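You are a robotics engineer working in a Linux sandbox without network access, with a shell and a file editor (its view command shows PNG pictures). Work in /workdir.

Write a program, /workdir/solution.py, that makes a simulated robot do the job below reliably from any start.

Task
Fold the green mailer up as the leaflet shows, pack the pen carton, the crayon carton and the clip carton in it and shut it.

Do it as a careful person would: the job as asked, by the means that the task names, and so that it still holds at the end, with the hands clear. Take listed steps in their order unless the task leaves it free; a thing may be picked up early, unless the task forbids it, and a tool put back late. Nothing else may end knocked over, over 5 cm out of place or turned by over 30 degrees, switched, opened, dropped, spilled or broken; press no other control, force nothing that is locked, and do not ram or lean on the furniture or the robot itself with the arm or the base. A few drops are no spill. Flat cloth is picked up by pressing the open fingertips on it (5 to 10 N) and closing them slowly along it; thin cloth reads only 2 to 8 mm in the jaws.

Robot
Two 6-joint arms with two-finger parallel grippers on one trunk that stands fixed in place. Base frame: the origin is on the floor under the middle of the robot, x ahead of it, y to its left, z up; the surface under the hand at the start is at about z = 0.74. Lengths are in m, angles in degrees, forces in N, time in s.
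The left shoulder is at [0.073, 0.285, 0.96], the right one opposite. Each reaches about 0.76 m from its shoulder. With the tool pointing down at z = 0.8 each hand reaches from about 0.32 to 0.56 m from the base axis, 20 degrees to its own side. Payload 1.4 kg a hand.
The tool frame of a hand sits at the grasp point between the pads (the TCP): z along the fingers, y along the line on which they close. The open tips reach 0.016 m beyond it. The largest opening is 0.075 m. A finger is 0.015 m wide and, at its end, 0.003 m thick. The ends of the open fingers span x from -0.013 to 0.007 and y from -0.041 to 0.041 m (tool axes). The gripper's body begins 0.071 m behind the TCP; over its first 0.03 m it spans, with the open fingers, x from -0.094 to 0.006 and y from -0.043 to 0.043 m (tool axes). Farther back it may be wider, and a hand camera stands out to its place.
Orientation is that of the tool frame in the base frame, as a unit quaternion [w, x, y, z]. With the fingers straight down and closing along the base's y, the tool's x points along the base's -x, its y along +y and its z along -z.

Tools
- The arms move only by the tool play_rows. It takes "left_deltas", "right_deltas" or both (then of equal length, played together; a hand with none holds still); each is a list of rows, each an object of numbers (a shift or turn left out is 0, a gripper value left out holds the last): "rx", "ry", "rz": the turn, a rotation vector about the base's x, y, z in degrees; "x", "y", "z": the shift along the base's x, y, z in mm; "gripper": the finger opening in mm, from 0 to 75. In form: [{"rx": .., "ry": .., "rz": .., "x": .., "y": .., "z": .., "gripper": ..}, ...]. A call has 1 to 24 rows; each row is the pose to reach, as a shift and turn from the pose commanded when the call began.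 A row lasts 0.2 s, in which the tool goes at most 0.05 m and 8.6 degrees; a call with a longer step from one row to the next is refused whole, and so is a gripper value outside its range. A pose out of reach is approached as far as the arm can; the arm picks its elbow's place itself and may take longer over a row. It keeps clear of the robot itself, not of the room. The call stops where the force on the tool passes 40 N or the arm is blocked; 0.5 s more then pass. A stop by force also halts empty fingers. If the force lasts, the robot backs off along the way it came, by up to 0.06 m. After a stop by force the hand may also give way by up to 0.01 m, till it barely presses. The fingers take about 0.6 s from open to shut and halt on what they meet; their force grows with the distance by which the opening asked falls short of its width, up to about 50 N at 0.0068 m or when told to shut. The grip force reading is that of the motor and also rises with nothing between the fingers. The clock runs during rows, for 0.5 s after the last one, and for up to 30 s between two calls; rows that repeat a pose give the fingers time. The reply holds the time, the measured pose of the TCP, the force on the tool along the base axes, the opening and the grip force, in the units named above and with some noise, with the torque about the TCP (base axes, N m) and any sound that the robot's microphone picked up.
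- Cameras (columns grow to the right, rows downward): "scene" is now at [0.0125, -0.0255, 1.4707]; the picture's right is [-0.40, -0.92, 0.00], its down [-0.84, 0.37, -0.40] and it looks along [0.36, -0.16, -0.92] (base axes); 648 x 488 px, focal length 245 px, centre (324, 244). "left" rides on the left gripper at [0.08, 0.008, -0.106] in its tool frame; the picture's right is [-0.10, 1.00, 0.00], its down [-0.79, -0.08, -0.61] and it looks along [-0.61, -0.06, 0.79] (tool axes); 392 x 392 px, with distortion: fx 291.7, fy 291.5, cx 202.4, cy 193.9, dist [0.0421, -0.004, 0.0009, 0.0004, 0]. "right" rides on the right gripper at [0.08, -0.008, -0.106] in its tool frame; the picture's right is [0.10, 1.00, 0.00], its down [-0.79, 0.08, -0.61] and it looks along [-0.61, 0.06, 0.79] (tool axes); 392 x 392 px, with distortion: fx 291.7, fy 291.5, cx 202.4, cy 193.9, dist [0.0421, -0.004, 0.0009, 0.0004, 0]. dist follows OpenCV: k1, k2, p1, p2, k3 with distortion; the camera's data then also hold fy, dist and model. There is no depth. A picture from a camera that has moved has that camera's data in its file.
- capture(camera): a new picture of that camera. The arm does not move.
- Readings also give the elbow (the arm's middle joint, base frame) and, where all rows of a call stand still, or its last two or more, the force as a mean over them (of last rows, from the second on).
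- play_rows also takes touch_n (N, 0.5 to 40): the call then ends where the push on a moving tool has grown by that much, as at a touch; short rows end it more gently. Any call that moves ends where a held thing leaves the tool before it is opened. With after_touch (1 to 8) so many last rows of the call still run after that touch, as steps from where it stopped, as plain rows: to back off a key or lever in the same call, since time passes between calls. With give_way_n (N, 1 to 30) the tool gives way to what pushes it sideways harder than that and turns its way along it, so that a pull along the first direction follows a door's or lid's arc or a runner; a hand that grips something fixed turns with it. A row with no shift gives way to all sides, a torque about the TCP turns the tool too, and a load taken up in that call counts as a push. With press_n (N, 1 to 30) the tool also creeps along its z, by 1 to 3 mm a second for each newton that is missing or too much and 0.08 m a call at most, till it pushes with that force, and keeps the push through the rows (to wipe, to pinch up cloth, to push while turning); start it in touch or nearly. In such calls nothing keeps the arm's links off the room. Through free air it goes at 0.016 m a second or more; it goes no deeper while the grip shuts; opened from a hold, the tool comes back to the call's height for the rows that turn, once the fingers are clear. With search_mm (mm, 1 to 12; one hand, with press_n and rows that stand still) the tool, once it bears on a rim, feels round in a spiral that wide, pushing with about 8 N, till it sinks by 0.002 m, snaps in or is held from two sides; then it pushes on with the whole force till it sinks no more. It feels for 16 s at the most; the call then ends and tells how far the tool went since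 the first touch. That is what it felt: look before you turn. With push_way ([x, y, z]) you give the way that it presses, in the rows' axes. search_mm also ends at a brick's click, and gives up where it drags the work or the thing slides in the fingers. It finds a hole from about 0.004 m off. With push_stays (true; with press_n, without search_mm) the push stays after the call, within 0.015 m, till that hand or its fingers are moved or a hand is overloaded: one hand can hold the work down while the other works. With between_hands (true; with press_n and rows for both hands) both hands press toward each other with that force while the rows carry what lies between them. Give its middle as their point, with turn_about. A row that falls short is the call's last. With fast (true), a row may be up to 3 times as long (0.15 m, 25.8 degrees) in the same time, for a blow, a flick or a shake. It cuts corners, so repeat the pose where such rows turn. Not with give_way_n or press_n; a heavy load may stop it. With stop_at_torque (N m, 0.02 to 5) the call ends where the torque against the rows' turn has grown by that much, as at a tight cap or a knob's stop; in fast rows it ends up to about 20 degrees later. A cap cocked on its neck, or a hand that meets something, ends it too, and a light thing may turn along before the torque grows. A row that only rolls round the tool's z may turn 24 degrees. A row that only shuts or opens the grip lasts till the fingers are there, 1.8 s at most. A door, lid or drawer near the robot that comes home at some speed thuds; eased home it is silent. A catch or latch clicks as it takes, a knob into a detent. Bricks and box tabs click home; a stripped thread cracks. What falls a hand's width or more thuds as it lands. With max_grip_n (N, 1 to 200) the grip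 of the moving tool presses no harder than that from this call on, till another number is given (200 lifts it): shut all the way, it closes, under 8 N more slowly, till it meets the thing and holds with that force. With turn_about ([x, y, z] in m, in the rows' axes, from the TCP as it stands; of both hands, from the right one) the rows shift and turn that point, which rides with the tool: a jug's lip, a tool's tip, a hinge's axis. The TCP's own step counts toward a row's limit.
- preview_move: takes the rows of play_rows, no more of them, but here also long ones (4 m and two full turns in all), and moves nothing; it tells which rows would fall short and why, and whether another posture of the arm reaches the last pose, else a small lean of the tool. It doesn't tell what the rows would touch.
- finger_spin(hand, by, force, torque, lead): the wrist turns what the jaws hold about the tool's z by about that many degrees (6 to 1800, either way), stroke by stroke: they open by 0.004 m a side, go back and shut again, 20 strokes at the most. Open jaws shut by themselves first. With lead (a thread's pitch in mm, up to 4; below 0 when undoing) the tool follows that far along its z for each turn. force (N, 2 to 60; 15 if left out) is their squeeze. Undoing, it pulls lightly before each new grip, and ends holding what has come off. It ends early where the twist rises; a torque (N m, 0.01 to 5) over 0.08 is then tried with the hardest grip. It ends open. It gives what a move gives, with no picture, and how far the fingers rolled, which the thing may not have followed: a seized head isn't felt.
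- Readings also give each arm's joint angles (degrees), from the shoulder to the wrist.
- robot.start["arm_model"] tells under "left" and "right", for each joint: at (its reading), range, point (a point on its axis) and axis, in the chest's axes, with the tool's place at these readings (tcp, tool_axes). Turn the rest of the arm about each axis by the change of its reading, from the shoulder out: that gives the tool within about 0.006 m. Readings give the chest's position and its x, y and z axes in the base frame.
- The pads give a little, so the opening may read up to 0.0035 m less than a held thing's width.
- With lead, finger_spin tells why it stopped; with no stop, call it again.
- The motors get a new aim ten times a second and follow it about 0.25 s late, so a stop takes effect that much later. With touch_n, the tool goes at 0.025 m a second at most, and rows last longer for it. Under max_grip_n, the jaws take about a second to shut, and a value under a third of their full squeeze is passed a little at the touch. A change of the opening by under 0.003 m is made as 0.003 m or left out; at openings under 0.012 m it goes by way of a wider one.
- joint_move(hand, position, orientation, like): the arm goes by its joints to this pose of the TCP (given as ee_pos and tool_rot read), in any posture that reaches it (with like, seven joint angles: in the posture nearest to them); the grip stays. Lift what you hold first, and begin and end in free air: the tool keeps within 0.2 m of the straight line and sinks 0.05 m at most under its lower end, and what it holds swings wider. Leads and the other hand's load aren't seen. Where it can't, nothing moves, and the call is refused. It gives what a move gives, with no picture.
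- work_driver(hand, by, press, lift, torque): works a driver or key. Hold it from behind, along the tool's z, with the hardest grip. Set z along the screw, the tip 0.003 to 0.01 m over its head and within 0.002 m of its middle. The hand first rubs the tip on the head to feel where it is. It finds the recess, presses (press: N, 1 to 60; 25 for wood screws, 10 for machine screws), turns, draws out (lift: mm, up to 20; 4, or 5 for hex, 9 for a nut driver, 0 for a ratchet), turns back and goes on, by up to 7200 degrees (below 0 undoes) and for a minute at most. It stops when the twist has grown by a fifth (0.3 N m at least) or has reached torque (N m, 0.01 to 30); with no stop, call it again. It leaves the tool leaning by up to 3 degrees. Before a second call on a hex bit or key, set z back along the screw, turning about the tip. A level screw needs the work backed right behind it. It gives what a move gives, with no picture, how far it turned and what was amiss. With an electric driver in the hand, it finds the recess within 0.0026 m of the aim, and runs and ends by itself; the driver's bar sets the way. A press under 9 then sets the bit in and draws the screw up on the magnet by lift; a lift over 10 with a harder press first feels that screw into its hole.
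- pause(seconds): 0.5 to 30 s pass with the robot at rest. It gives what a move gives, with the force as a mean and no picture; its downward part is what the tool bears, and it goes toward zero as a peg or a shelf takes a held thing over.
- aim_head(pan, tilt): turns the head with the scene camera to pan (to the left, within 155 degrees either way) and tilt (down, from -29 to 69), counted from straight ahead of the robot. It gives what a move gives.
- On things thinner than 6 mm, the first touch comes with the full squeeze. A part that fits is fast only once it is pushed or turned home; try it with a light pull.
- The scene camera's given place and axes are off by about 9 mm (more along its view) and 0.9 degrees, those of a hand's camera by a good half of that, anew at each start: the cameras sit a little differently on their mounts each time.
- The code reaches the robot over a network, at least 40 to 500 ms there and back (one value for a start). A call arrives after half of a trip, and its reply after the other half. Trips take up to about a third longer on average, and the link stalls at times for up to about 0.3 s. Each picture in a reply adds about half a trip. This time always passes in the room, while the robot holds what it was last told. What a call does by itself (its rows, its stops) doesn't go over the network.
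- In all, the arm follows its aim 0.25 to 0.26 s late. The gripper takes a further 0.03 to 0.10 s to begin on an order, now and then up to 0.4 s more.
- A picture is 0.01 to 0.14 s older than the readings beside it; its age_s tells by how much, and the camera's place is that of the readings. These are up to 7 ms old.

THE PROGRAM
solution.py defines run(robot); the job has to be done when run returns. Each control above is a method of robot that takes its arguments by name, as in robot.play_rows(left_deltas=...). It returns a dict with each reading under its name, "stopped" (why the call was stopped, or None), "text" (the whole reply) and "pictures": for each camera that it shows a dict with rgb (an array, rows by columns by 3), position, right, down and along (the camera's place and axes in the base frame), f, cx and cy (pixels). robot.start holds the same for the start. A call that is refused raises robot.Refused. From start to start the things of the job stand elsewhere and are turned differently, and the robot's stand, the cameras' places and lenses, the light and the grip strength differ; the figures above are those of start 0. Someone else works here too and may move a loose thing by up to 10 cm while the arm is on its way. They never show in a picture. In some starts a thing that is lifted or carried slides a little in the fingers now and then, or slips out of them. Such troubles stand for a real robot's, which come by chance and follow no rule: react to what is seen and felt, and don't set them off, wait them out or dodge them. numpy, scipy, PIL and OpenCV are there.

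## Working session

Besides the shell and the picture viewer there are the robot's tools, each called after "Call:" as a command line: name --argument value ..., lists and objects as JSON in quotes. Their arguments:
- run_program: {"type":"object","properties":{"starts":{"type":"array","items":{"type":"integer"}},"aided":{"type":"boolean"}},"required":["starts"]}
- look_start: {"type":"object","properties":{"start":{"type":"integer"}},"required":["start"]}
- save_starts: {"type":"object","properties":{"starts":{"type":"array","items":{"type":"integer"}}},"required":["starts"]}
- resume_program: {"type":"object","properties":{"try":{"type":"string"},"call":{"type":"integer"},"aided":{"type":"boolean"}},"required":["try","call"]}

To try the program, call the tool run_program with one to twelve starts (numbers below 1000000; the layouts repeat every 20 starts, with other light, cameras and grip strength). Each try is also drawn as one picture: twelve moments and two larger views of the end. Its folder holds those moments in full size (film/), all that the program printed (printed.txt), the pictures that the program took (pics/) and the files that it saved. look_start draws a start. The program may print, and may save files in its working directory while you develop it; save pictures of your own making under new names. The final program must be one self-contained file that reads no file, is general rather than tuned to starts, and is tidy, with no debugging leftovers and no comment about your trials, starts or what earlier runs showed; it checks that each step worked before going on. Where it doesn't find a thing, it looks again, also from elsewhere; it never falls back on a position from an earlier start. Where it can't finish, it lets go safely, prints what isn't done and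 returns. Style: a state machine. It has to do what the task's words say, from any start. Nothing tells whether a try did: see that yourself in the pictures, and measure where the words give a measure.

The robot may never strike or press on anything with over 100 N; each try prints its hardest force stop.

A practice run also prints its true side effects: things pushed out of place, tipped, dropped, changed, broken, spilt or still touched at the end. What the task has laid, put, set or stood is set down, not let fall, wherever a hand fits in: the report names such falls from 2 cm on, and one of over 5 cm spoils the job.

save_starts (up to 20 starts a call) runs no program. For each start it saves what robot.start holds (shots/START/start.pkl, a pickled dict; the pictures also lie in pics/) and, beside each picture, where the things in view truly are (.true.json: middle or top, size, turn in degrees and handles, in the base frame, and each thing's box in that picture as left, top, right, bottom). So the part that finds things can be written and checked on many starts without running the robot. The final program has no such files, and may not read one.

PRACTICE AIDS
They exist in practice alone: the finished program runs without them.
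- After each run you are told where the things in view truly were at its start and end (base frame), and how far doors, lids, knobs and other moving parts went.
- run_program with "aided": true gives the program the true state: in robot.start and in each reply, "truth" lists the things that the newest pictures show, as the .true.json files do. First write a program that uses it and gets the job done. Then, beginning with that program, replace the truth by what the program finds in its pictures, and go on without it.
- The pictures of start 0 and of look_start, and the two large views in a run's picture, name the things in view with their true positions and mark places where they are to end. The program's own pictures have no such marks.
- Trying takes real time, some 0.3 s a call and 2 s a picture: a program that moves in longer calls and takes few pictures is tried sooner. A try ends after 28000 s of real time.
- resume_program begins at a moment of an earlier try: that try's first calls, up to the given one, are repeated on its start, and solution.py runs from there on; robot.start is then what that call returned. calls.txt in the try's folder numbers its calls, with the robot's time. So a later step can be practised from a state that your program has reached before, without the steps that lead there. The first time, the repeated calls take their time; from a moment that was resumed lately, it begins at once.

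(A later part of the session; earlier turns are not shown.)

Call:
run_program --starts '[1009,1002,1003,1005,1006,1007,1008,1011]' --aided true

```text
start 1009: the program crashed; ended at 214 s after 126 calls; force stops 0; side effects: pen mailer is still touched; picture: runs/103_start1009/film.png
truly, at the start (base frame, m): green mailer middle [0.443, -0.155, 0.741], turned -96.0 degrees; pen carton middle [0.658, 0.149, 0.748], turned -81.0 degrees; green mailer inside top [0.447, -0.155, 0.743], turned -96.0 degrees; crayon carton middle [0.446, 0.18, 0.748], turned -109.0 degrees; clip carton middle [0.455, -0.49, 0.749], turned -90.0 degrees; green mailer left front ear middle [0.364, -0.021, 0.741], turned to -0.0 degrees (shut 90.0, open 0.0); green mailer right front ear middle [0.34, -0.27, 0.741], turned to -0.0 degrees (shut 90.0, open 0.0); green mailer front wall middle [0.351, -0.146, 0.741], turned to 0.0 degrees (shut 90.0, open 0.0); green mailer right outer wall middle [0.43, -0.294, 0.741], turned to -0.0 degrees (shut 90.0, open 0.0); green mailer left wall top middle [0.461, 0.024, 0.741], turned to 0.0 degrees (shut 90.0, open 0.0); green mailer left outer wall middle [0.457, -0.015, 0.741], turned to -0.0 degrees (shut 90.0, open 0.0); green mailer left inner wall middle [0.464, 0.063, 0.741], turned to 0.0 degrees (shut 90.0, open 0.0); green mailer right wall top middle [0.426, -0.334, 0.741], turned to 0.0 degrees (shut 90.0, open 0.0); green mailer right inner wall middle [0.422, -0.373, 0.741], turned to 0.0 degrees (shut 90.0, open 0.0); green mailer right back ear middle [0.522, -0.288, 0.741], turned to 0.0 degrees (shut 90.0, open 0.0); green mailer back wall middle [0.536, -0.164, 0.741], turned to -0.0 degrees (shut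 90.0, open 0.0)
truly, at the end (base frame, m): green mailer middle [0.424, -0.046, 0.741], turned -89.0 degrees; pen carton middle [0.66, 0.149, 0.748], turned -79.0 degrees; green mailer inside top [0.428, -0.046, 0.743], turned -89.0 degrees; crayon carton middle [0.428, 0.265, 0.748], turned -102.0 degrees; clip carton middle [0.455, -0.49, 0.749], turned -90.0 degrees; green mailer front wall middle [0.334, -0.047, 0.755], turned to 21.5 degrees (shut 90.0, open 0.0); green mailer right back ear middle [0.496, -0.171, 0.774], turned to 0.1 degrees (shut 90.0, open 0.0); green mailer right lid wing middle [0.532, -0.163, 0.86], turned to 20.6 degrees (shut 90.0, open 0.0); green mailer right front ear middle [0.337, -0.172, 0.754], turned to 0.0 degrees (shut 90.0, open 0.0); green mailer right outer wall middle [0.426, -0.186, 0.741], turned to 0.0 degrees (shut 90.0, open 0.0); green mailer back wall middle [0.495, -0.046, 0.775], turned to 67.0 degrees (shut 90.0, open 0.0); green mailer right wall top middle [0.426, -0.226, 0.742], turned to -0.0 degrees (shut 90.0, open 0.0); green mailer right inner wall middle [0.427, -0.265, 0.742], turned to -0.0 degrees (shut 90.0, open 0.0); green mailer left front ear middle [0.334, 0.078, 0.755], turned to 0.5 degrees (shut 90.0, open 0.0); green mailer lid middle [0.539, -0.045, 0.855], turned to -10.2 degrees (shut 90.0, open 0.0); green mailer left outer wall middle [0.423, 0.094, 0.742], turned to 0.0 degrees (shut 90.0, open 0.0)
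truly, parts that move: green mailer left front ear turns from 90 (shut) to 0 (open) degrees: -0 at the start, -0 to 0.6 on the way, 0.5 at the end; green mailer right front ear turns from 90 (shut) to 0 (open) degrees: -0 at the start, -0 to -0 on the way, 0 at the end; green mailer front wall turns from 90 (shut) to 0 (open) degrees: 0 at the start, 0 to 60 on the way, 21.5 at the end; green mailer right outer wall turns from 90 (shut) to 0 (open) degrees: -0 at the start, -0 to 1.7 on the way, 0 at the end; green mailer left wall top turns from 90 (shut) to 0 (open) degrees: 0 at the start, 0 to 0.1 on the way, 0 at the end; green mailer left outer wall turns from 90 (shut) to 0 (open) degrees: -0 at the start, -0 to 2 on the way, 0 at the end; green mailer left inner wall turns from 90 (shut) to 0 (open) degrees: 0 at the start, 0 to 0 on the way, 0 at the end; green mailer right wall top turns from 90 (shut) to 0 (open) degrees: 0 at the start, 0 to 0 on the way, -0 at the end
END 126 
Traceback (most recent call last):
  File "solution.py", line 2080, in run
    try: job(j)
         ~~~^^^
  File "solution.py", line 2091, in job
    j.run()
    ~~~~~^^
  File "solution.py", line 2007, in run
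    state = getattr(self, 'state_' + state.replace(' ', '_'))()
  File "solution.py", line 1843, in state_crease_walls
    self.bend_back()
    ~~~~~~~~~~~~~~^^
  File "solution.py", line 1312, in bend_back
    self.unhold('left')
    ~~~~~~~~~~~^^^^^^^^
  File "solution.py", line 1105, in unhold
    self.hands.ease(hand)
    ~~~~~~~~~~~~~~~^^^^^^
  File "solution.py", line 850, in ease
    self.reply = self.robot.play_rows(**{hand + '_deltas': [dict(zip('xyz', (-step * arm.pressing).tolist()))]})
                                                                             ~~~~~~^~~~~~~~~~~~~~
TypeError: unsupported operand type(s) for *: 'float' and 'NoneType'

start 1002: the program ran to its end; ended at 840 s after 547 calls; force stops 0; side effects: none; picture: runs/103_start1002/film.png
truly, at the start (base frame, m): green mailer middle [0.311, 0.058, 0.741], turned -81.0 degrees; pen carton middle [0.519, 0.326, 0.748], turned -116.0 degrees; green mailer inside top [0.315, 0.059, 0.743], turned -81.0 degrees; crayon carton middle [0.382, 0.364, 0.748], turned -89.0 degrees; clip carton middle [0.38, -0.29, 0.749], turned -87.0 degrees; green mailer right front ear middle [0.241, -0.081, 0.741], turned to -0.0 degrees (shut 90.0, open 0.0); green mailer right outer wall middle [0.334, -0.08, 0.741], turned to -0.0 degrees (shut 90.0, open 0.0); green mailer right wall top middle [0.34, -0.119, 0.741], turned to 0.0 degrees (shut 90.0, open 0.0); green mailer front wall middle [0.219, 0.043, 0.741], turned to 0.0 degrees (shut 90.0, open 0.0); green mailer right inner wall middle [0.347, -0.158, 0.741], turned to 0.0 degrees (shut 90.0, open 0.0); green mailer right back ear middle [0.422, -0.05, 0.741], turned to 0.0 degrees (shut 90.0, open 0.0);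 green mailer left inner wall middle [0.275, 0.274, 0.741], turned to 0.0 degrees (shut 90.0, open 0.0); green mailer left wall top middle [0.281, 0.235, 0.741], turned to 0.0 degrees (shut 90.0, open 0.0); green mailer left outer wall middle [0.288, 0.196, 0.741], turned to -0.0 degrees (shut 90.0, open 0.0); green mailer left back ear middle [0.38, 0.197, 0.741], turned to 0.0 degrees (shut 90.0, open 0.0); green mailer back wall middle [0.402, 0.073, 0.741], turned to -0.0 degrees (shut 90.0, open 0.0)
truly, at the end (base frame, m): green mailer middle [0.369, -0.033, 0.741], turned -80.0 degrees; green mailer right wall top middle [0.386, -0.131, 0.815], turned to 88.1 degrees (shut 90.0, open 0.0); green mailer left wall top middle [0.353, 0.066, 0.815], turned to 87.3 degrees (shut 90.0, open 0.0); green mailer right outer wall middle [0.386, -0.135, 0.778], turned to 89.6 degrees (shut 90.0, open 0.0); green mailer left outer wall middle [0.352, 0.07, 0.778], turned to 89.6 degrees (shut 90.0, open 0.0); green mailer right inner wall middle [0.385, -0.128, 0.779], turned to 91.3 degrees (shut 90.0, open 0.0); green mailer right lid wing middle [0.386, -0.122, 0.785], turned to 91.3 degrees (shut 90.0, open 0.0); green mailer left lid wing middle [0.356, 0.058, 0.785], turned to 90.2 degrees (shut 90.0, open 0.0); green mailer left inner wall middle [0.353, 0.062, 0.779], turned to 92.1 degrees (shut 90.0, open 0.0); green mailer lid middle [0.37, -0.033, 0.812], turned to 91.4 degrees (shut 90.0, open 0.0); sealed card mailer middle [0.559, -0.337, 0.744], turned -90.0 degrees; green mailer front wall middle [0.313, -0.042, 0.778], turned to 89.3 degrees (shut 90.0, open 0.0); green mailer back wall middle [0.424, -0.023, 0.778], turned to 91.0 degrees (shut 90.0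, open 0.0)
truly, parts that move: green mailer right front ear turns from 90 (shut) to 0 (open) degrees: -0 at the start, -66.9 to 172 on the way, 89.5 at the end; green mailer right outer wall turns from 90 (shut) to 0 (open) degrees: -0 at the start, -0.6 to 90.6 on the way, 89.6 at the end; green mailer right wall top turns from 90 (shut) to 0 (open) degrees: 0 at the start, 0 to 98.9 on the way, 88.1 at the end; green mailer front wall turns from 90 (shut) to 0 (open) degrees: 0 at the start, 0 to 157.9 on the way, 89.3 at the end; green mailer right inner wall turns from 90 (shut) to 0 (open) degrees: 0 at the start, 0 to 106.2 on the way, 91.3 at the end; green mailer right back ear turns from 90 (shut) to 0 (open) degrees: 0 at the start, -1.3 to 172 on the way, 89.5 at the end; green mailer left inner wall turns from 90 (shut) to 0 (open) degrees: 0 at the start, 0 to 107.2 on the way, 92.1 at the end; green mailer left wall top turns from 90 (shut) to 0 (open) degrees: 0 at the start, 0 to 98.7 on the way, 87.3 at the end
The mailer is folded, packed and shut.
END 547 bw=91 fw=89 lfe=90 liw=92 llw=90 low=90 lwt=87 lid=91 rfe=90 riw=91 rlw=91 row=90 rwt=88 tf=88 @369,-33,10

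start 1003: the program ran to its end; ended at 800 s after 568 calls; force stops 0; side effects: none; picture: runs/103_start1003/film.png
truly, at the start (base frame, m): green mailer middle [0.359, 0.006, 0.741], turned -87.0 degrees; pen carton middle [0.6, 0.289, 0.748], turned -71.0 degrees; green mailer inside top [0.363, 0.006, 0.743], turned -87.0 degrees; crayon carton middle [0.398, 0.34, 0.748], turned -80.0 degrees; clip carton middle [0.422, -0.344, 0.749], turned -72.0 degrees; green mailer right front ear middle [0.275, -0.124, 0.741], turned to -0.0 degrees (shut 90.0, open 0.0); green mailer right outer wall middle [0.367, -0.134, 0.741], turned to -0.0 degrees (shut 90.0, open 0.0); green mailer right wall top middle [0.369, -0.174, 0.741], turned to 0.0 degrees (shut 90.0, open 0.0); green mailer front wall middle [0.266, 0.001, 0.741], turned to -0.0 degrees (shut 90.0, open 0.0); green mailer right inner wall middle [0.371, -0.213, 0.741], turned to 0.0 degrees (shut 90.0, open 0.0); green mailer right back ear middle [0.458, -0.114, 0.741], turned to 0.0 degrees (shut 90.0, open 0.0); green mailer back wall middle [0.452, 0.011, 0.741], turned to -0.0 degrees (shut 90.0, open 0.0); green mailer left front ear middle [0.261, 0.126, 0.741], turned to -0.0 degrees (shut 90.0, open 0.0); green mailer right lid wing middle [0.549, -0.103, 0.741], turned to 0.0 degrees (shut 90.0, open 0.0); green mailer left outer wall middle [0.351, 0.146, 0.741], turned to -0.0 degrees (shut 90.0, open 0.0); green mailer lid middle [0.543, 0.016, 0.741], turned to -0.0 degrees (shut 90.0, open 0.0)
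truly, at the end (base frame, m): green mailer left wall top middle [0.363, 0.062, 0.815], turned to 87.3 degrees (shut 90.0, open 0.0); green mailer right wall top middle [0.384, -0.137, 0.815], turned to 87.2 degrees (shut 90.0, open 0.0); green mailer left outer wall middle [0.363, 0.066, 0.778], turned to 89.6 degrees (shut 90.0, open 0.0); green mailer right outer wall middle [0.384, -0.14, 0.778], turned to 89.6 degrees (shut 90.0, open 0.0); green mailer left lid wing middle [0.366, 0.054, 0.785], turned to 90.2 degrees (shut 90.0, open 0.0); green mailer left inner wall middle [0.363, 0.058, 0.779], turned to 92.2 degrees (shut 90.0, open 0.0); green mailer right lid wing middle [0.385, -0.129, 0.785], turned to 90.0 degrees (shut 90.0, open 0.0); green mailer right inner wall middle [0.383, -0.133, 0.779], turned to 92.2 degrees (shut 90.0, open 0.0); green mailer lid middle [0.374, -0.037, 0.812], turned to 91.4 degrees (shut 90.0, open 0.0); green mailer front wall middle [0.317, -0.043, 0.778], turned to 89.3 degrees (shut 90.0, open 0.0); green mailer back wall middle [0.429, -0.032, 0.778], turned to 91.0 degrees (shut 90.0, open 0.0); sealed card mailer middle [0.612, -0.355, 0.744], turned -96.0 degrees
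truly, parts that move: green mailer right front ear turns from 90 (shut) to 0 (open) degrees: -0 at the start, -59 to 172 on the way, 89.6 at the end; green mailer right outer wall turns from 90 (shut) to 0 (open) degrees: -0 at the start, -0.2 to 90.6 on the way, 89.6 at the end; green mailer right wall top turns from 90 (shut) to 0 (open) degrees: 0 at the start, -0.1 to 98.9 on the way, 87.2 at the end; green mailer front wall turns from 90 (shut) to 0 (open) degrees: -0 at the start, -0 to 155.7 on the way, 89.3 at the end; green mailer right inner wall turns from 90 (shut) to 0 (open) degrees: 0 at the start, -0.1 to 108.5 on the way, 92.2 at the end; green mailer right back ear turns from 90 (shut) to 0 (open) degrees: 0 at the start, -0.6 to 172 on the way, 89.5 at the end; green mailer back wall turns from 90 (shut) to 0 (open) degrees: -0 at the start, -0.1 to 134.7 on the way, 91 at the end; green mailer left front ear turns from 90 (shut) to 0 (open) degrees: -0 at the start, -59 to 172 on the way, 89.5 at the end
Trouble in "pack": the carton is not between the fingers
The mailer is folded, packed and shut.
END 568 bw=91 fw=89 lfe=90 liw=92 llw=90 low=90 lwt=87 lid=91 rfe=90 riw=92 rlw=90 row=90 rwt=87 tf=88 @373,-37,6

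start 1005: the program ran to its end; ended at 736 s after 549 calls; force stops 0; side effects: none; picture: runs/103_start1005/film.png
truly, at the start (base frame, m): green mailer middle [0.351, -0.099, 0.741], turned -91.0 degrees; pen carton middle [0.555, 0.154, 0.748], turned -116.0 degrees; green mailer inside top [0.355, -0.1, 0.743], turned -91.0 degrees; crayon carton middle [0.366, 0.229, 0.748], turned -93.0 degrees; clip carton middle [0.36, -0.447, 0.749], turned -84.0 degrees; green mailer right outer wall middle [0.348, -0.239, 0.741], turned to -0.0 degrees (shut 90.0, open 0.0); green mailer right wall top middle [0.348, -0.279, 0.741], turned to 0.0 degrees (shut 90.0, open 0.0); green mailer right front ear middle [0.257, -0.223, 0.741], turned to -0.0 degrees (shut 90.0, open 0.0); green mailer right inner wall middle [0.347, -0.319, 0.741], turned to 0.0 degrees (shut 90.0, open 0.0); green mailer right back ear middle [0.44, -0.226, 0.741], turned to 0.0 degrees (shut 90.0, open 0.0); green mailer front wall middle [0.258, -0.098, 0.741], turned to 0.0 degrees (shut 90.0, open 0.0); yellow t-shirt middle [0.478, 0.529, 0.772], its own corners (two of the hem, then the upper outer ends) [[0.399, 0.525, 0.741], [0.471, 0.533, 0.741], [0.527, 0.431, 0.741], [0.423, 0.606, 0.741]], the middle of its top edge [0.562, 0.507, 0.745], 21% lying open; green mailer back wall middle [0.444, -0.101, 0.741], turned to -0.0 degrees (shut 90.0, open 0.0); green mailer right lid wing middle [0.533, -0.222, 0.741], turned to 0.0 degrees (shut 90.0, open 0.0); green mailer lid middle [0.535, -0.103, 0.741], turned to -0.0 degrees (shut 90.0, open 0.0); green mailer left front ear middle [0.261, 0.027, 0.741], turned to -0.0 degrees (shut 90.0, open 0.0)
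truly, at the end (base frame, m): green mailer middle [0.375, -0.034, 0.741], turned -84.0 degrees; green mailer left wall top middle [0.363, 0.066, 0.815], turned to 87.0 degrees (shut 90.0, open 0.0); green mailer right wall top middle [0.386, -0.134, 0.815], turned to 88.9 degrees (shut 90.0, open 0.0); green mailer left outer wall middle [0.363, 0.069, 0.778], turned to 89.6 degrees (shut 90.0, open 0.0); green mailer right outer wall middle [0.386, -0.137, 0.778], turned to 89.6 degrees (shut 90.0, open 0.0); green mailer left lid wing middle [0.366, 0.058, 0.785], turned to 89.2 degrees (shut 90.0, open 0.0); green mailer left inner wall middle [0.364, 0.062, 0.779], turned to 92.4 degrees (shut 90.0, open 0.0); green mailer right lid wing middle [0.387, -0.126, 0.785], turned to 89.2 degrees (shut 90.0, open 0.0); green mailer right inner wall middle [0.385, -0.13, 0.779], turned to 90.6 degrees (shut 90.0, open 0.0); green mailer lid middle [0.375, -0.034, 0.812], turned to 91.4 degrees (shut 90.0, open 0.0); green mailer front wall middle [0.318, -0.04, 0.778], turned to 89.3 degrees (shut 90.0, open 0.0); green mailer back wall middle [0.43, -0.028, 0.778], turned to 91.0 degrees (shut 90.0, open 0.0); sealed card mailer middle [0.541, -0.512, 0.744], turned -96.0 degrees; yellow t-shirt middle [0.478, 0.529, 0.772], its own corners (two of the hem, then the upper outer ends) [[0.399, 0.525, 0.741], [0.471, 0.533, 0.741], [0.527, 0.431, 0.741], [0.423, 0.606, 0.741]], the middle of its top edge [0.562, 0.507, 0.745], 21% lying open
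truly, parts that move: green mailer right outer wall turns from 90 (shut) to 0 (open) degrees: -0 at the start, -0.2 to 90.7 on the way, 89.6 at the end; green mailer right wall top turns from 90 (shut) to 0 (open) degrees: 0 at the start, 0 to 98.7 on the way, 88.9 at the end; green mailer right front ear turns from 90 (shut) to 0 (open) degrees: -0 at the start, -53.8 to 172 on the way, 89.5 at the end; green mailer right inner wall turns from 90 (shut) to 0 (open) degrees: 0 at the start, 0 to 97 on the way, 90.6 at the end; green mailer right back ear turns from 90 (shut) to 0 (open) degrees: 0 at the start, -1.3 to 172 on the way, 89.5 at the end; green mailer front wall turns from 90 (shut) to 0 (open) degrees: 0 at the start, 0 to 154.1 on the way, 89.3 at the end; green mailer back wall turns from 90 (shut) to 0 (open) degrees: -0 at the start, -0.2 to 135.2 on the way, 91 at the end; green mailer right lid wing turns from 90 (shut) to 0 (open) degrees: 0 at the start, 0 to 165.2 on the way, 89.2 at the end
The mailer is folded, packed and shut.
END 549 bw=91 fw=89 lfe=90 liw=92 llw=89 low=90 lwt=87 lid=91 rfe=90 riw=91 rlw=89 row=90 rwt=89 tf=88 @375,-34,6

start 1006: the program ran to its end; ended at 784 s after 581 calls; force stops 0; side effects: none; picture: runs/103_start1006/film.png
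truly, at the start (base frame, m): green mailer middle [0.314, -0.077, 0.741], turned -109.0 degrees; pen carton middle [0.561, 0.159, 0.748], turned -116.0 degrees; green mailer inside top [0.318, -0.079, 0.743], turned -109.0 degrees; crayon carton middle [0.385, 0.24, 0.748], turned -90.0 degrees; clip carton middle [0.375, -0.431, 0.749], turned -88.0 degrees; green mailer left front ear middle [0.269, 0.071, 0.741], turned to -0.0 degrees (shut 90.0, open 0.0); green mailer left outer wall middle [0.36, 0.055, 0.741], turned to -0.0 degrees (shut 90.0, open 0.0); green mailer right back ear middle [0.359, -0.226, 0.741], turned to 0.0 degrees (shut 90.0, open 0.0); green mailer left wall top middle [0.373, 0.092, 0.741], turned to 0.0 degrees (shut 90.0, open 0.0); green mailer front wall middle [0.226, -0.047, 0.741], turned to 0.0 degrees (shut 90.0, open 0.0); green mailer right outer wall middle [0.268, -0.21, 0.741], turned to -0.0 degrees (shut 90.0, open 0.0); green mailer left inner wall middle [0.386, 0.129, 0.741], turned to 0.0 degrees (shut 90.0, open 0.0); green mailer right wall top middle [0.255, -0.247, 0.741], turned to 0.0 degrees (shut 90.0, open 0.0); green mailer back wall middle [0.402, -0.108, 0.741], turned to -0.0 degrees (shut 90.0, open 0.0); green mailer right lid wing middle [0.448, -0.251, 0.741], turned to 0.0 degrees (shut 90.0, open 0.0); green mailer right inner wall middle [0.242, -0.284, 0.741], turned to 0.0 degrees (shut 90.0, open 0.0)
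truly, at the end (base frame, m): green mailer left wall top middle [0.369, 0.067, 0.815], turned to 85.9 degrees (shut 90.0, open 0.0); green mailer right wall top middle [0.402, -0.13, 0.815], turned to 89.5 degrees (shut 90.0, open 0.0); green mailer left outer wall middle [0.368, 0.071, 0.778], turned to 89.6 degrees (shut 90.0, open 0.0); green mailer right outer wall middle [0.402, -0.134, 0.778], turned to 89.6 degrees (shut 90.0, open 0.0); green mailer left inner wall middle [0.37, 0.064, 0.779], turned to 93.5 degrees (shut 90.0, open 0.0); green mailer right lid wing middle [0.402, -0.122, 0.785], turned to 89.8 degrees (shut 90.0, open 0.0); green mailer right inner wall middle [0.401, -0.127, 0.779], turned to 90.0 degrees (shut 90.0, open 0.0); green mailer lid middle [0.386, -0.032, 0.812], turned to 91.4 degrees (shut 90.0, open 0.0); green mailer front wall middle [0.329, -0.041, 0.778], turned to 89.3 degrees (shut 90.0, open 0.0); green mailer back wall middle [0.44, -0.022, 0.778], turned to 91.0 degrees (shut 90.0, open 0.0); sealed card mailer middle [0.574, -0.485, 0.744], turned -102.0 degrees; yellow t-shirt middle [0.478, 0.529, 0.772], its own corners (two of the hem, then the upper outer ends) [[0.399, 0.525, 0.741], [0.471, 0.533, 0.741], [0.527, 0.431, 0.741], [0.423, 0.606, 0.741]], the middle of its top edge [0.562, 0.507, 0.745], 21% lying open
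truly, parts that move: green mailer left front ear turns from 90 (shut) to 0 (open) degrees: -0 at the start, -52.3 to 172 on the way, 89.5 at the end; green mailer left outer wall turns from 90 (shut) to 0 (open) degrees: -0 at the start, -0.2 to 90.5 on the way, 89.6 at the end; green mailer right back ear turns from 90 (shut) to 0 (open) degrees: 0 at the start, -1.5 to 172 on the way, 89.6 at the end; green mailer left wall top turns from 90 (shut) to 0 (open) degrees: 0 at the start, 0 to 98.9 on the way, 85.9 at the end; green mailer front wall turns from 90 (shut) to 0 (open) degrees: 0 at the start, 0 to 153.6 on the way, 89.3 at the end; green mailer right outer wall turns from 90 (shut) to 0 (open) degrees: -0 at the start, -0 to 90.7 on the way, 89.6 at the end; green mailer left inner wall turns from 90 (shut) to 0 (open) degrees: 0 at the start, -0.1 to 109.7 on the way, 93.5 at the end; green mailer right wall top turns from 90 (shut) to 0 (open) degrees: 0 at the start, 0 to 98.7 on the way, 89.5 at the end
Trouble in "pack": what was held has left the fingers
The mailer is folded, packed and shut.
END 581 bw=91 fw=89 liw=94 llw=90 low=90 lwt=86 lid=91 rfe=90 riw=90 rlw=90 row=90 rwt=90 tf=88 @385,-32,9

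start 1007: the program ran to its end; ended at 918 s after 548 calls; force stops 0; side effects: none; picture: runs/103_start1007/film.png
truly, at the start (base frame, m): green mailer middle [0.343, -0.058, 0.741], turned -88.0 degrees; pen carton middle [0.587, 0.24, 0.748], turned -112.0 degrees; green mailer inside top [0.347, -0.058, 0.743], turned -88.0 degrees; crayon carton middle [0.41, 0.269, 0.748], turned -100.0 degrees; clip carton middle [0.397, -0.392, 0.749], turned -79.0 degrees; green mailer left front ear middle [0.247, 0.064, 0.741], turned to -0.0 degrees (shut 90.0, open 0.0); green mailer left outer wall middle [0.338, 0.082, 0.741], turned to -0.0 degrees (shut 90.0, open 0.0); green mailer left wall top middle [0.337, 0.122, 0.741], turned to 0.0 degrees (shut 90.0, open 0.0); green mailer front wall middle [0.25, -0.061, 0.741], turned to -0.0 degrees (shut 90.0, open 0.0); green mailer left inner wall middle [0.335, 0.161, 0.741], turned to 0.0 degrees (shut 90.0, open 0.0); green mailer right front ear middle [0.255, -0.186, 0.741], turned to -0.0 degrees (shut 90.0, open 0.0); green mailer right outer wall middle [0.347, -0.198, 0.741], turned to -0.0 degrees (shut 90.0, open 0.0); green mailer left back ear middle [0.43, 0.07, 0.741], turned to 0.0 degrees (shut 90.0, open 0.0); green mailer right wall top middle [0.349, -0.238, 0.741], turned to 0.0 degrees (shut 90.0, open 0.0); green mailer back wall middle [0.436, -0.055, 0.741], turned to -0.0 degrees (shut 90.0, open 0.0); green mailer right back ear middle [0.438, -0.18, 0.741], turned to 0.0 degrees (shut 90.0, open 0.0)
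truly, at the end (base frame, m): green mailer left wall top middle [0.334, 0.07, 0.815], turned to 87.2 degrees (shut 90.0, open 0.0); green mailer right wall top middle [0.365, -0.128, 0.815], turned to 89.0 degrees (shut 90.0, open 0.0); green mailer left outer wall middle [0.333, 0.073, 0.778], turned to 89.6 degrees (shut 90.0, open 0.0); green mailer right outer wall middle [0.365, -0.132, 0.778], turned to 89.6 degrees (shut 90.0, open 0.0); green mailer left inner wall middle [0.335, 0.066, 0.779], turned to 92.2 degrees (shut 90.0, open 0.0); green mailer right inner wall middle [0.364, -0.125, 0.779], turned to 90.4 degrees (shut 90.0, open 0.0); green mailer left lid wing middle [0.337, 0.061, 0.785], turned to 92.4 degrees (shut 90.0, open 0.0); green mailer right lid wing middle [0.365, -0.119, 0.785], turned to 92.3 degrees (shut 90.0, open 0.0); green mailer lid middle [0.349, -0.029, 0.812], turned to 91.4 degrees (shut 90.0, open 0.0); green mailer front wall middle [0.293, -0.038, 0.778], turned to 89.3 degrees (shut 90.0, open 0.0); green mailer back wall middle [0.404, -0.021, 0.778], turned to 91.0 degrees (shut 90.0, open 0.0); sealed card mailer middle [0.643, -0.459, 0.744], turned -88.0 degrees; yellow t-shirt middle [0.528, 0.58, 0.772], its own corners (two of the hem, then the upper outer ends) [[0.449, 0.575, 0.741], [0.521, 0.583, 0.741], [0.577, 0.481, 0.741], [0.473, 0.656, 0.741]], the middle of its top edge [0.612, 0.557, 0.745], 21% lying open
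truly, parts that move: green mailer left front ear turns from 90 (shut) to 0 (open) degrees: -0 at the start, -63.4 to 172 on the way, 89.5 at the end; green mailer left outer wall turns from 90 (shut) to 0 (open) degrees: -0 at the start, -0 to 90.5 on the way, 89.6 at the end; green mailer left wall top turns from 90 (shut) to 0 (open) degrees: 0 at the start, -0.1 to 98.7 on the way, 87.2 at the end; green mailer front wall turns from 90 (shut) to 0 (open) degrees: -0 at the start, -0 to 157.1 on the way, 89.3 at the end; green mailer left inner wall turns from 90 (shut) to 0 (open) degrees: 0 at the start, -0.1 to 109 on the way, 92.2 at the end; green mailer right front ear turns from 90 (shut) to 0 (open) degrees: -0 at the start, -63.4 to 172 on the way, 89.6 at the end; green mailer right outer wall turns from 90 (shut) to 0 (open) degrees: -0 at the start, -0 to 90.6 on the way, 89.6 at the end; green mailer left back ear turns from 90 (shut) to 0 (open) degrees: 0 at the start, -3.7 to 172 on the way, 89.6 at the end
The mailer is folded, packed and shut.
END 548 bw=91 fw=89 lfe=90 liw=92 llw=92 low=90 lwt=87 lid=91 rfe=90 riw=90 rlw=92 row=90 rwt=89 tf=88 @349,-29,9

start 1008: the program ran to its end; ended at 809 s after 546 calls; force stops 0; side effects: none; picture: runs/103_start1008/film.png
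truly, at the start (base frame, m): green mailer middle [0.373, -0.047, 0.741], turned -86.0 degrees; pen carton middle [0.566, 0.187, 0.748], turned -64.0 degrees; green mailer inside top [0.377, -0.047, 0.743], turned -86.0 degrees; crayon carton middle [0.404, 0.281, 0.748], turned -97.0 degrees; clip carton middle [0.422, -0.38, 0.749], turned -116.0 degrees; green mailer right outer wall middle [0.383, -0.187, 0.741], turned to -0.0 degrees (shut 90.0, open 0.0); green mailer left inner wall middle [0.357, 0.172, 0.741], turned to 0.0 degrees (shut 90.0, open 0.0); green mailer right wall top middle [0.386, -0.226, 0.741], turned to 0.0 degrees (shut 90.0, open 0.0); green mailer right front ear middle [0.291, -0.179, 0.741], turned to -0.0 degrees (shut 90.0, open 0.0); green mailer left wall top middle [0.36, 0.132, 0.741], turned to 0.0 degrees (shut 90.0, open 0.0); green mailer right inner wall middle [0.389, -0.265, 0.741], turned to 0.0 degrees (shut 90.0, open 0.0); green mailer left outer wall middle [0.363, 0.093, 0.741], turned to -0.0 degrees (shut 90.0, open 0.0); green mailer right back ear middle [0.473, -0.165, 0.741], turned to 0.0 degrees (shut 90.0, open 0.0); green mailer front wall middle [0.28, -0.054, 0.741], turned to 0.0 degrees (shut 90.0, open 0.0); green mailer left front ear middle [0.272, 0.071, 0.741], turned to -0.0 degrees (shut 90.0, open 0.0); green mailer left back ear middle [0.455, 0.085, 0.741], turned to 0.0 degrees (shut 90.0, open 0.0)
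truly, at the end (base frame, m): green mailer middle [0.378, -0.046, 0.741], turned -87.0 degrees; green mailer left wall top middle [0.372, 0.054, 0.815], turned to 86.5 degrees (shut 90.0, open 0.0); green mailer right wall top middle [0.384, -0.146, 0.815], turned to 89.0 degrees (shut 90.0, open 0.0); green mailer left outer wall middle [0.372, 0.057, 0.778], turned to 89.6 degrees (shut 90.0, open 0.0); green mailer right outer wall middle [0.384, -0.149, 0.778], turned to 89.6 degrees (shut 90.0, open 0.0); green mailer left inner wall middle [0.373, 0.05, 0.779], turned to 92.9 degrees (shut 90.0, open 0.0); green mailer right lid wing middle [0.386, -0.138, 0.785], turned to 89.6 degrees (shut 90.0, open 0.0); green mailer right inner wall middle [0.384, -0.142, 0.779], turned to 90.5 degrees (shut 90.0, open 0.0); green mailer lid middle [0.379, -0.046, 0.812], turned to 91.4 degrees (shut 90.0, open 0.0); green mailer front wall middle [0.322, -0.05, 0.778], turned to 89.3 degrees (shut 90.0, open 0.0); green mailer back wall middle [0.434, -0.043, 0.778], turned to 91.0 degrees (shut 90.0, open 0.0); sealed card mailer middle [0.601, -0.463, 0.744], turned -94.0 degrees; yellow t-shirt middle [0.528, 0.579, 0.772], its own corners (two of the hem, then the upper outer ends) [[0.449, 0.575, 0.741], [0.521, 0.583, 0.741], [0.577, 0.481, 0.741], [0.473, 0.656, 0.741]], the middle of its top edge [0.612, 0.557, 0.745], 21% lying open
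truly, parts that move: green mailer right outer wall turns from 90 (shut) to 0 (open) degrees: -0 at the start, -0 to 90.7 on the way, 89.6 at the end; green mailer left inner wall turns from 90 (shut) to 0 (open) degrees: 0 at the start, -0.1 to 110.1 on the way, 92.9 at the end; green mailer right wall top turns from 90 (shut) to 0 (open) degrees: 0 at the start, 0 to 98.9 on the way, 89 at the end; green mailer right front ear turns from 90 (shut) to 0 (open) degrees: -0 at the start, -53.5 to 172 on the way, 89.6 at the end; green mailer left wall top turns from 90 (shut) to 0 (open) degrees: 0 at the start, -0.1 to 98.8 on the way, 86.5 at the end; green mailer right inner wall turns from 90 (shut) to 0 (open) degrees: 0 at the start, 0 to 107.6 on the way, 90.5 at the end; green mailer left outer wall turns from 90 (shut) to 0 (open) degrees: -0 at the start, -0 to 90.5 on the way, 89.6 at the end; green mailer right back ear turns from 90 (shut) to 0 (open) degrees: 0 at the start, -1.9 to 172 on the way, 89.5 at the end
The mailer is folded, packed and shut.
END 546 bw=91 fw=89 lfe=90 liw=93 llw=89 low=90 lwt=86 lid=91 rfe=90 riw=90 rlw=90 row=90 rwt=89 tf=88 @378,-46,3

start 1011: the program ran to its end; ended at 847 s after 553 calls; force stops 0; side effects: none; picture: runs/103_start1011/film.png
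truly, at the start (base frame, m): green mailer middle [0.285, -0.03, 0.741], turned -92.0 degrees; pen carton middle [0.497, 0.201, 0.748], turned -116.0 degrees; green mailer inside top [0.289, -0.031, 0.743], turned -92.0 degrees; crayon carton middle [0.335, 0.29, 0.748], turned -90.0 degrees; clip carton middle [0.306, -0.395, 0.749], turned -78.0 degrees; green mailer right outer wall middle [0.279, -0.17, 0.741], turned to -0.0 degrees (shut 90.0, open 0.0); green mailer left inner wall middle [0.295, 0.188, 0.741], turned to 0.0 degrees (shut 90.0, open 0.0); green mailer left wall top middle [0.293, 0.149, 0.741], turned to 0.0 degrees (shut 90.0, open 0.0); green mailer right back ear middle [0.371, -0.159, 0.741], turned to 0.0 degrees (shut 90.0, open 0.0); green mailer right wall top middle [0.277, -0.21, 0.741], turned to 0.0 degrees (shut 90.0, open 0.0); green mailer left back ear middle [0.382, 0.091, 0.741], turned to 0.0 degrees (shut 90.0, open 0.0); green mailer left outer wall middle [0.291, 0.109, 0.741], turned to -0.0 degrees (shut 90.0, open 0.0); green mailer right front ear middle [0.188, -0.152, 0.741], turned to -0.0 degrees (shut 90.0, open 0.0); green mailer right inner wall middle [0.276, -0.249, 0.741], turned to 0.0 degrees (shut 90.0, open 0.0); green mailer back wall middle [0.378, -0.034, 0.741], turned to -0.0 degrees (shut 90.0, open 0.0); green mailer left lid wing middle [0.474, 0.081, 0.741], turned to 0.0 degrees (shut 90.0, open 0.0)
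truly, at the end (base frame, m): green mailer middle [0.353, -0.033, 0.741], turned -81.0 degrees; green mailer left wall top middle [0.338, 0.066, 0.815], turned to 87.8 degrees (shut 90.0, open 0.0); green mailer right wall top middle [0.369, -0.132, 0.815], turned to 87.8 degrees (shut 90.0, open 0.0); green mailer left outer wall middle [0.337, 0.069, 0.778], turned to 89.6 degrees (shut 90.0, open 0.0); green mailer right outer wall middle [0.37, -0.135, 0.778], turned to 89.6 degrees (shut 90.0, open 0.0); green mailer left lid wing middle [0.341, 0.057, 0.785], turned to 91.0 degrees (shut 90.0, open 0.0); green mailer left inner wall middle [0.338, 0.062, 0.779], turned to 91.6 degrees (shut 90.0, open 0.0); green mailer right inner wall middle [0.369, -0.128, 0.779], turned to 91.6 degrees (shut 90.0, open 0.0); green mailer right lid wing middle [0.37, -0.123, 0.785], turned to 90.7 degrees (shut 90.0, open 0.0); green mailer lid middle [0.354, -0.033, 0.812], turned to 91.4 degrees (shut 90.0, open 0.0); green mailer front wall middle [0.297, -0.042, 0.778], turned to 89.3 degrees (shut 90.0, open 0.0); green mailer back wall middle [0.409, -0.024, 0.778], turned to 91.0 degrees (shut 90.0, open 0.0); sealed card mailer middle [0.548, -0.471, 0.744], turned -88.0 degrees; yellow t-shirt middle [0.428, 0.579, 0.772], its own corners (two of the hem, then the upper outer ends) [[0.349, 0.575, 0.741], [0.421, 0.583, 0.741], [0.477, 0.481, 0.741], [0.373, 0.656, 0.741]], the middle of its top edge [0.512, 0.557, 0.745], 21% lying open
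truly, parts that move: green mailer right outer wall turns from 90 (shut) to 0 (open) degrees: -0 at the start, -0 to 90.6 on the way, 89.6 at the end; green mailer left inner wall turns from 90 (shut) to 0 (open) degrees: 0 at the start, -0.1 to 105.8 on the way, 91.6 at the end; green mailer left wall top turns from 90 (shut) to 0 (open) degrees: 0 at the start, -0.1 to 98.6 on the way, 87.8 at the end; green mailer right back ear turns from 90 (shut) to 0 (open) degrees: 0 at the start, -1.9 to 172 on the way, 89.5 at the end; green mailer right wall top turns from 90 (shut) to 0 (open) degrees: 0 at the start, 0 to 99 on the way, 87.8 at the end; green mailer left back ear turns from 90 (shut) to 0 (open) degrees: 0 at the start, -3.7 to 172 on the way, 89.5 at the end; green mailer left outer wall turns from 90 (shut) to 0 (open) degrees: -0 at the start, -0 to 90.5 on the way, 89.6 at the end; green mailer right front ear turns from 90 (shut) to 0 (open) degrees: -0 at the start, -62.3 to 172 on the way, 89.7 at the end
The mailer is folded, packed and shut.
END 553 bw=91 fw=89 lfe=90 liw=92 llw=91 low=90 lwt=88 lid=91 rfe=90 riw=92 rlw=91 row=90 rwt=88 tf=88 @353,-33,9
```

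```bash
cd /workdir; ls; wc -l src/*.py; cat src/d_hands.py
```

```text
dev
pics
runs
shots
solution.py
src
start0
v
   150 src/a_geo.py
   141 src/b_model.py
   406 src/c_sight.py
   253 src/d_hands.py
   295 src/e_steps.py
   109 src/f_walls.py
   162 src/g_sides.py
   163 src/h_pack.py
   143 src/i_lid.py
   190 src/j_main.py
  2012 total
# -------------------------------------------------------------------- moving

class Goal:
    """Where a fingertip is to be (mailer frame), and the force it is to exert.

    finger: 0 for the point between the tips, +1 or -1 for the pad of the finger
    on that side of the tool's y.
    """

    def __init__(self, tip, axes, grip, finger=0, force=(0, 0, 0)):
        self.tip, self.axes, self.grip = vec(*tip), axes, grip
        self.finger, self.force = finger, vec(*force)

    def shifted(self, shift, grip=None, force=(0, 0, 0)):
        return Goal(self.tip + shift, self.axes, self.grip if grip is None else grip, self.finger, force)


class Arm:
    """What one arm was last told: q without, and cmd with the give of its joints."""

    def __init__(self, hand, reply):
        self.hand, self.grip = hand, 1000 * reply[hand + '_gripper_width']
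        self.restart(reply)

    def restart(self, reply):
        self.q = read_joints(reply, self.hand)
        self.cmd = read_pose(reply, self.hand)
        self.force, self.drag, self.pressing = np.zeros(3), np.zeros(6), None

    def order(self, q, push):
        """Joint command that reaches q against friction and the joint torques push."""
        self.drag = np.clip(self.drag + (q - self.q) / np.radians(0.25), -1, 1)
        self.q = q
        return np.clip(q + self.drag * JOINT_DRAG + push / JOINT_STIFFNESS, JOINT_MIN, JOINT_MAX)


class Hands:
    """Both arms, moved in the mailer's frame with the calibration applied."""
    ROW_S = 0.2
    MAX_GIVE = 27.0

    def __init__(self, robot, sight):
        self.robot, self.sight, self.reply = robot, sight, robot.start
        self.arms = {hand: Arm(hand, robot.start) for hand in HANDS}
        self.sounds, self.carrying = [], None

    def joints(self):
        return {hand: read_joints(self.reply, hand) for hand in HANDS}

    def frame(self):
        return vec(*self.sight.pose[:2], TABLE_Z), spin(UP * self.sight.pose[2])

    def local(self, point):
        """Points of the base frame in the mailer's frame."""
        origin, axes = self.frame()
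        return (point - origin) @ axes

    def renewed(self, goal, frame):
        """A goal that was given in an earlier frame of the mailer, in the present one."""
        change = self.frame()[1].T @ frame[1]
        return Goal(self.local(frame[0] + frame[1] @ goal.tip), change @ goal.axes, goal.grip, goal.finger, change @ goal.force)

    def tool(self, hand, planned=False):
        """The TCP and the tool's axes in the mailer's frame."""
        q = self.arms[hand].q if planned else read_joints(self.reply, hand)
        p, R = forward(hand, q + self.sight.offsets(hand))[:2]
        return self.local(p), self.frame()[1].T @ R

    def planned(self, hand):
        """The goal that this hand is keeping."""
        (p, R), arm = self.tool(hand, planned=True), self.arms[hand]
        return Goal(p + R @ TIP, R, arm.grip, 0, arm.force)

    def tip(self, hand, finger=0):
        p, R = self.tool(hand)
        return p + R @ (TIP + vec(0, finger * self.opening(hand) / 2, 0))

    def opening(self, hand):
        return 1000 * self.reply[hand + '_gripper_width']

    def solve(self, hand, tip, R, point, q, leeway=20):
        origin, axes = self.frame()
        q, miss, slant = inverse(hand, origin + axes @ tip, axes @ R, q, point, self.sight.offsets(hand), np.radians(2))
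        if miss > 3 or slant > leeway:
            raise Trouble(f'the {hand} hand cannot reach {np.round(tip)}: {np.degrees(q).round()}')
        return q

    def posture(self, hand, goal, leeway=20):
        point = TIP + vec(0, goal.finger * goal.grip / 2, 0)
        seed = np.radians([20, 35, 85, 60, 90, 0])
        return self.solve(hand, goal.tip, goal.axes, point, seed, leeway)

    def torques(self, hand, q, point, force):
        """Joint torques of a force at this point of the tool, limited by the arm's give."""
        force, sinking = self.frame()[1] @ force, compliance(hand, q, point)[2]
        excess = max(0, -sinking @ force - self.MAX_GIVE)
        return levers(hand, q, point) @ (force + UP * excess / sinking[2])

    @staticmethod
    def fractions(count, last):
        """Shares of a leg at which its rows lie; the last leg ends gently."""
        shares = list(np.arange(1, count + 1) / count)
        return shares[:-1] + [1 - 0.4 / count, 1 - 0.1 / count, 1] if last and count > 1 else shares

    def move(self, speed=120, rate=30, options=None, **paths):
        """Straight legs through the goals; both hands' legs run in step."""
        paths = {h: [g] if isinstance(g, Goal) else g for h, g in paths.items()}
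        legs = len(next(iter(paths.values())))
        saved = {h: dict(vars(self.arms[h])) for h in paths}
        rows = {h: [] for h in paths}
        try:
            for k in range(legs):
                starts, count = {}, 1
                for hand, goals in paths.items():
                    goal, arm = goals[k], self.arms[hand]
                    p, R = self.tool(hand, planned=True)
                    tip = p + R @ (TIP + vec(0, goal.finger * arm.grip / 2, 0))
                    swing = rotvec(goal.axes @ R.T)
                    starts[hand] = tip, R, swing, arm.grip, arm.force
                    count = max(count, np.linalg.norm(goal.tip - tip) / speed / self.ROW_S,
                                np.degrees(np.linalg.norm(swing)) / rate / self.ROW_S,
                                np.linalg.norm(goal.force - arm.force) / 6)
                for t in self.fractions(int(np.ceil(count - 0.05)), k == legs - 1):
                    for hand, goals in paths.items():
                        goal, arm = goals[k], self.arms[hand]
                        tip, R, swing, grip, force = starts[hand]
                        arm.grip, arm.force = grip + t * (goal.grip - grip), force + t * (goal.force - force)
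                        point = TIP + vec(0, goal.finger * arm.grip / 2, 0)
                        q = self.solve(hand, tip + t * (goal.tip - tip), spin(swing * t) @ R, point, arm.q)
                        rows[hand].append((arm.order(q, self.torques(hand, q, point, arm.force)), arm.grip))
        except Trouble:
            for hand in paths:
                vars(self.arms[hand]).update(saved[hand])
            raise
        self.play(rows, options)

    def press(self, hand, force, grips=()):
        """From a light touch, build up this force at the fingertips and keep it, then go through the grips."""
        arm, force = self.arms[hand], self.frame()[1] @ force
        give = compliance(hand, arm.q, TIP) @ force
        way = arm.pressing = unit(give)
        calls = [[{'gripper': float(grip)} for grip in grips]] if len(grips) else \
            [[{}] * 16] * (1 + int(np.linalg.norm(give) > 105))
        for rows in calls:
            self.send(press_n=float(way @ force), push_way=way.tolist(), push_stays=True, **{hand + '_deltas': rows})
        arm.grip = grips[-1] if len(grips) else arm.grip

    def ease(self, hand):
        """Take the press back, the way it was built up, till the fingertips come free."""
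        arm, level = self.arms[hand], self.tip(hand)[2]
        for _ in range(14):
            step = np.clip(3 * (self.reply[hand + '_ft_force'][2] - 3), 10, 45)
            self.reply = self.robot.play_rows(**{hand + '_deltas': [dict(zip('xyz', (-step * arm.pressing).tolist()))]})
            if self.tip(hand)[2] > level + 7:
                break
        arm.restart(self.reply)

    def resync(self, hand):
        """In free air, bring the robot's command and our record of it together again."""
        reply = self.reply
        self.reply = self.robot.joint_move(hand=hand, position=reply[hand + '_ee_pos'],
                                           orientation=reply[hand + '_tool_rot'], like=reply[hand + '_joint angles'])
        self.arms[hand].restart(reply)

    def swing(self, **paths):
        """Through free air to the goals, by the shortest way of the joints."""
        paths = {h: [g] if isinstance(g, Goal) else g for h, g in paths.items()}
        targets = {h: [self.posture(h, goal) for goal in goals] for h, goals in paths.items()}
        legs = len(next(iter(paths.values())))
        rows = {h: [] for h in paths}
        for k in range(legs):
            starts, count = {h: self.arms[h].q for h in paths}, 1
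            for hand in paths:
                poses = [forward(hand, q)[:2] for q in np.linspace(starts[hand], targets[hand][k], 7)]
                count = max(count, *(6 * self.step_size(a, b) / 0.85 for a, b in zip(poses, poses[1:])))
            for t in self.fractions(int(np.ceil(count)), k == legs - 1):
                for hand in paths:
                    arm = self.arms[hand]
                    arm.grip, arm.force = paths[hand][k].grip, np.zeros(3)
                    q = starts[hand] + t * (targets[hand][k] - starts[hand])
                    rows[hand].append((arm.order(q, 0), arm.grip))
        self.play(rows)

    @staticmethod
    def step_size(a, b):
        """A step between two poses as a share of the longest row allowed."""
        return max(np.linalg.norm(b[0] - a[0]) / 47, np.degrees(np.linalg.norm(rotvec(b[1] @ a[1].T))) / 8.2)

    def play(self, rows, options=None):
        """Play rows of (joint command, opening).

        Card that gives way between the fingers stops the call and slackens both
        arms; unless a load is carried, the rest of the rows is then played on.
        """
        poses = {h: [(*forward(h, q)[:2], grip) for q, grip in row] for h, row in rows.items()}
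        for _ in range(4):
            wanted = {h: dict(vars(arm)) for h, arm in self.arms.items()}
            poses, done = self.subdivide(poses), 0
            total = len(next(iter(poses.values())))
            try:
                for chunk in np.array_split(np.arange(total), int(np.ceil(total / 24))):
                    self.send(**{h + '_deltas': self.deltas(h, [poses[h][i] for i in chunk]) for h in poses},
                              **(options or {}))
                    done += len(chunk)
                return
            except Slipped as stop:
                if self.carrying:
                    raise
                done = min(done + stop.row - 1, total - 1)
                poses = {h: row[done:] for h, row in poses.items()}
                for hand, arm in self.arms.items():
                    if wanted[hand]['pressing'] is None:
                        poses.setdefault(hand, [(*wanted[hand]['cmd'], arm.grip)] * (total - done))
                        vars(arm).update(wanted[hand], cmd=arm.cmd)
        raise Trouble('the card keeps slipping in the fingers')

    def subdivide(self, poses):
        """The same path, in steps that one row may take."""
        steps, last = {h: [] for h in poses}, {h: self.arms[h].cmd for h in poses}
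        for row in zip(*poses.values()):
            ends = dict(zip(poses, row))
            parts = max(1, int(np.ceil(max(self.step_size(last[h], ends[h]) for h in poses))))
            for h, (p_end, R_end, grip) in ends.items():
                p, R = last[h][:2]
                steps[h] += [(p + t * (p_end - p), spin(rotvec(R_end @ R.T) * t) @ R, grip)
                             for t in np.arange(1, parts + 1) / parts]
            last = ends
        return steps

    def deltas(self, hand, poses):
        """Rows for these poses, counted from the pose last commanded."""
        (p0, R0), self.arms[hand].cmd = self.arms[hand].cmd, poses[-1][:2]
        return [dict(zip(('x', 'y', 'z', 'rx', 'ry', 'rz', 'gripper'),
                         np.r_[p - p0, np.degrees(rotvec(R @ R0.T)), np.clip(grip, 0, 75)].tolist()))
                for p, R, grip in poses]

    def send(self, **call):
        try:
            self.reply = self.robot.play_rows(**call)
        except self.robot.Refused as refusal:
            why = str(refusal)
        else:
            self.sounds += [str(v) for k, v in self.reply.items() if 'sound' in k or 'heard' in k]
            why = self.reply['stopped'] or next((v for k, v in self.reply.items() if 'out of reach' in k), None)
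        if why:
            for arm in self.arms.values():
                arm.restart(self.reply)
            if 'left the tool' in why:
                rows = re.findall(r'stopped in row (\d+)', ' '.join(self.reply))
                raise Slipped(int(rows[0]) if rows else 1)
            raise Trouble(f'a move was broken off: {why}')
```

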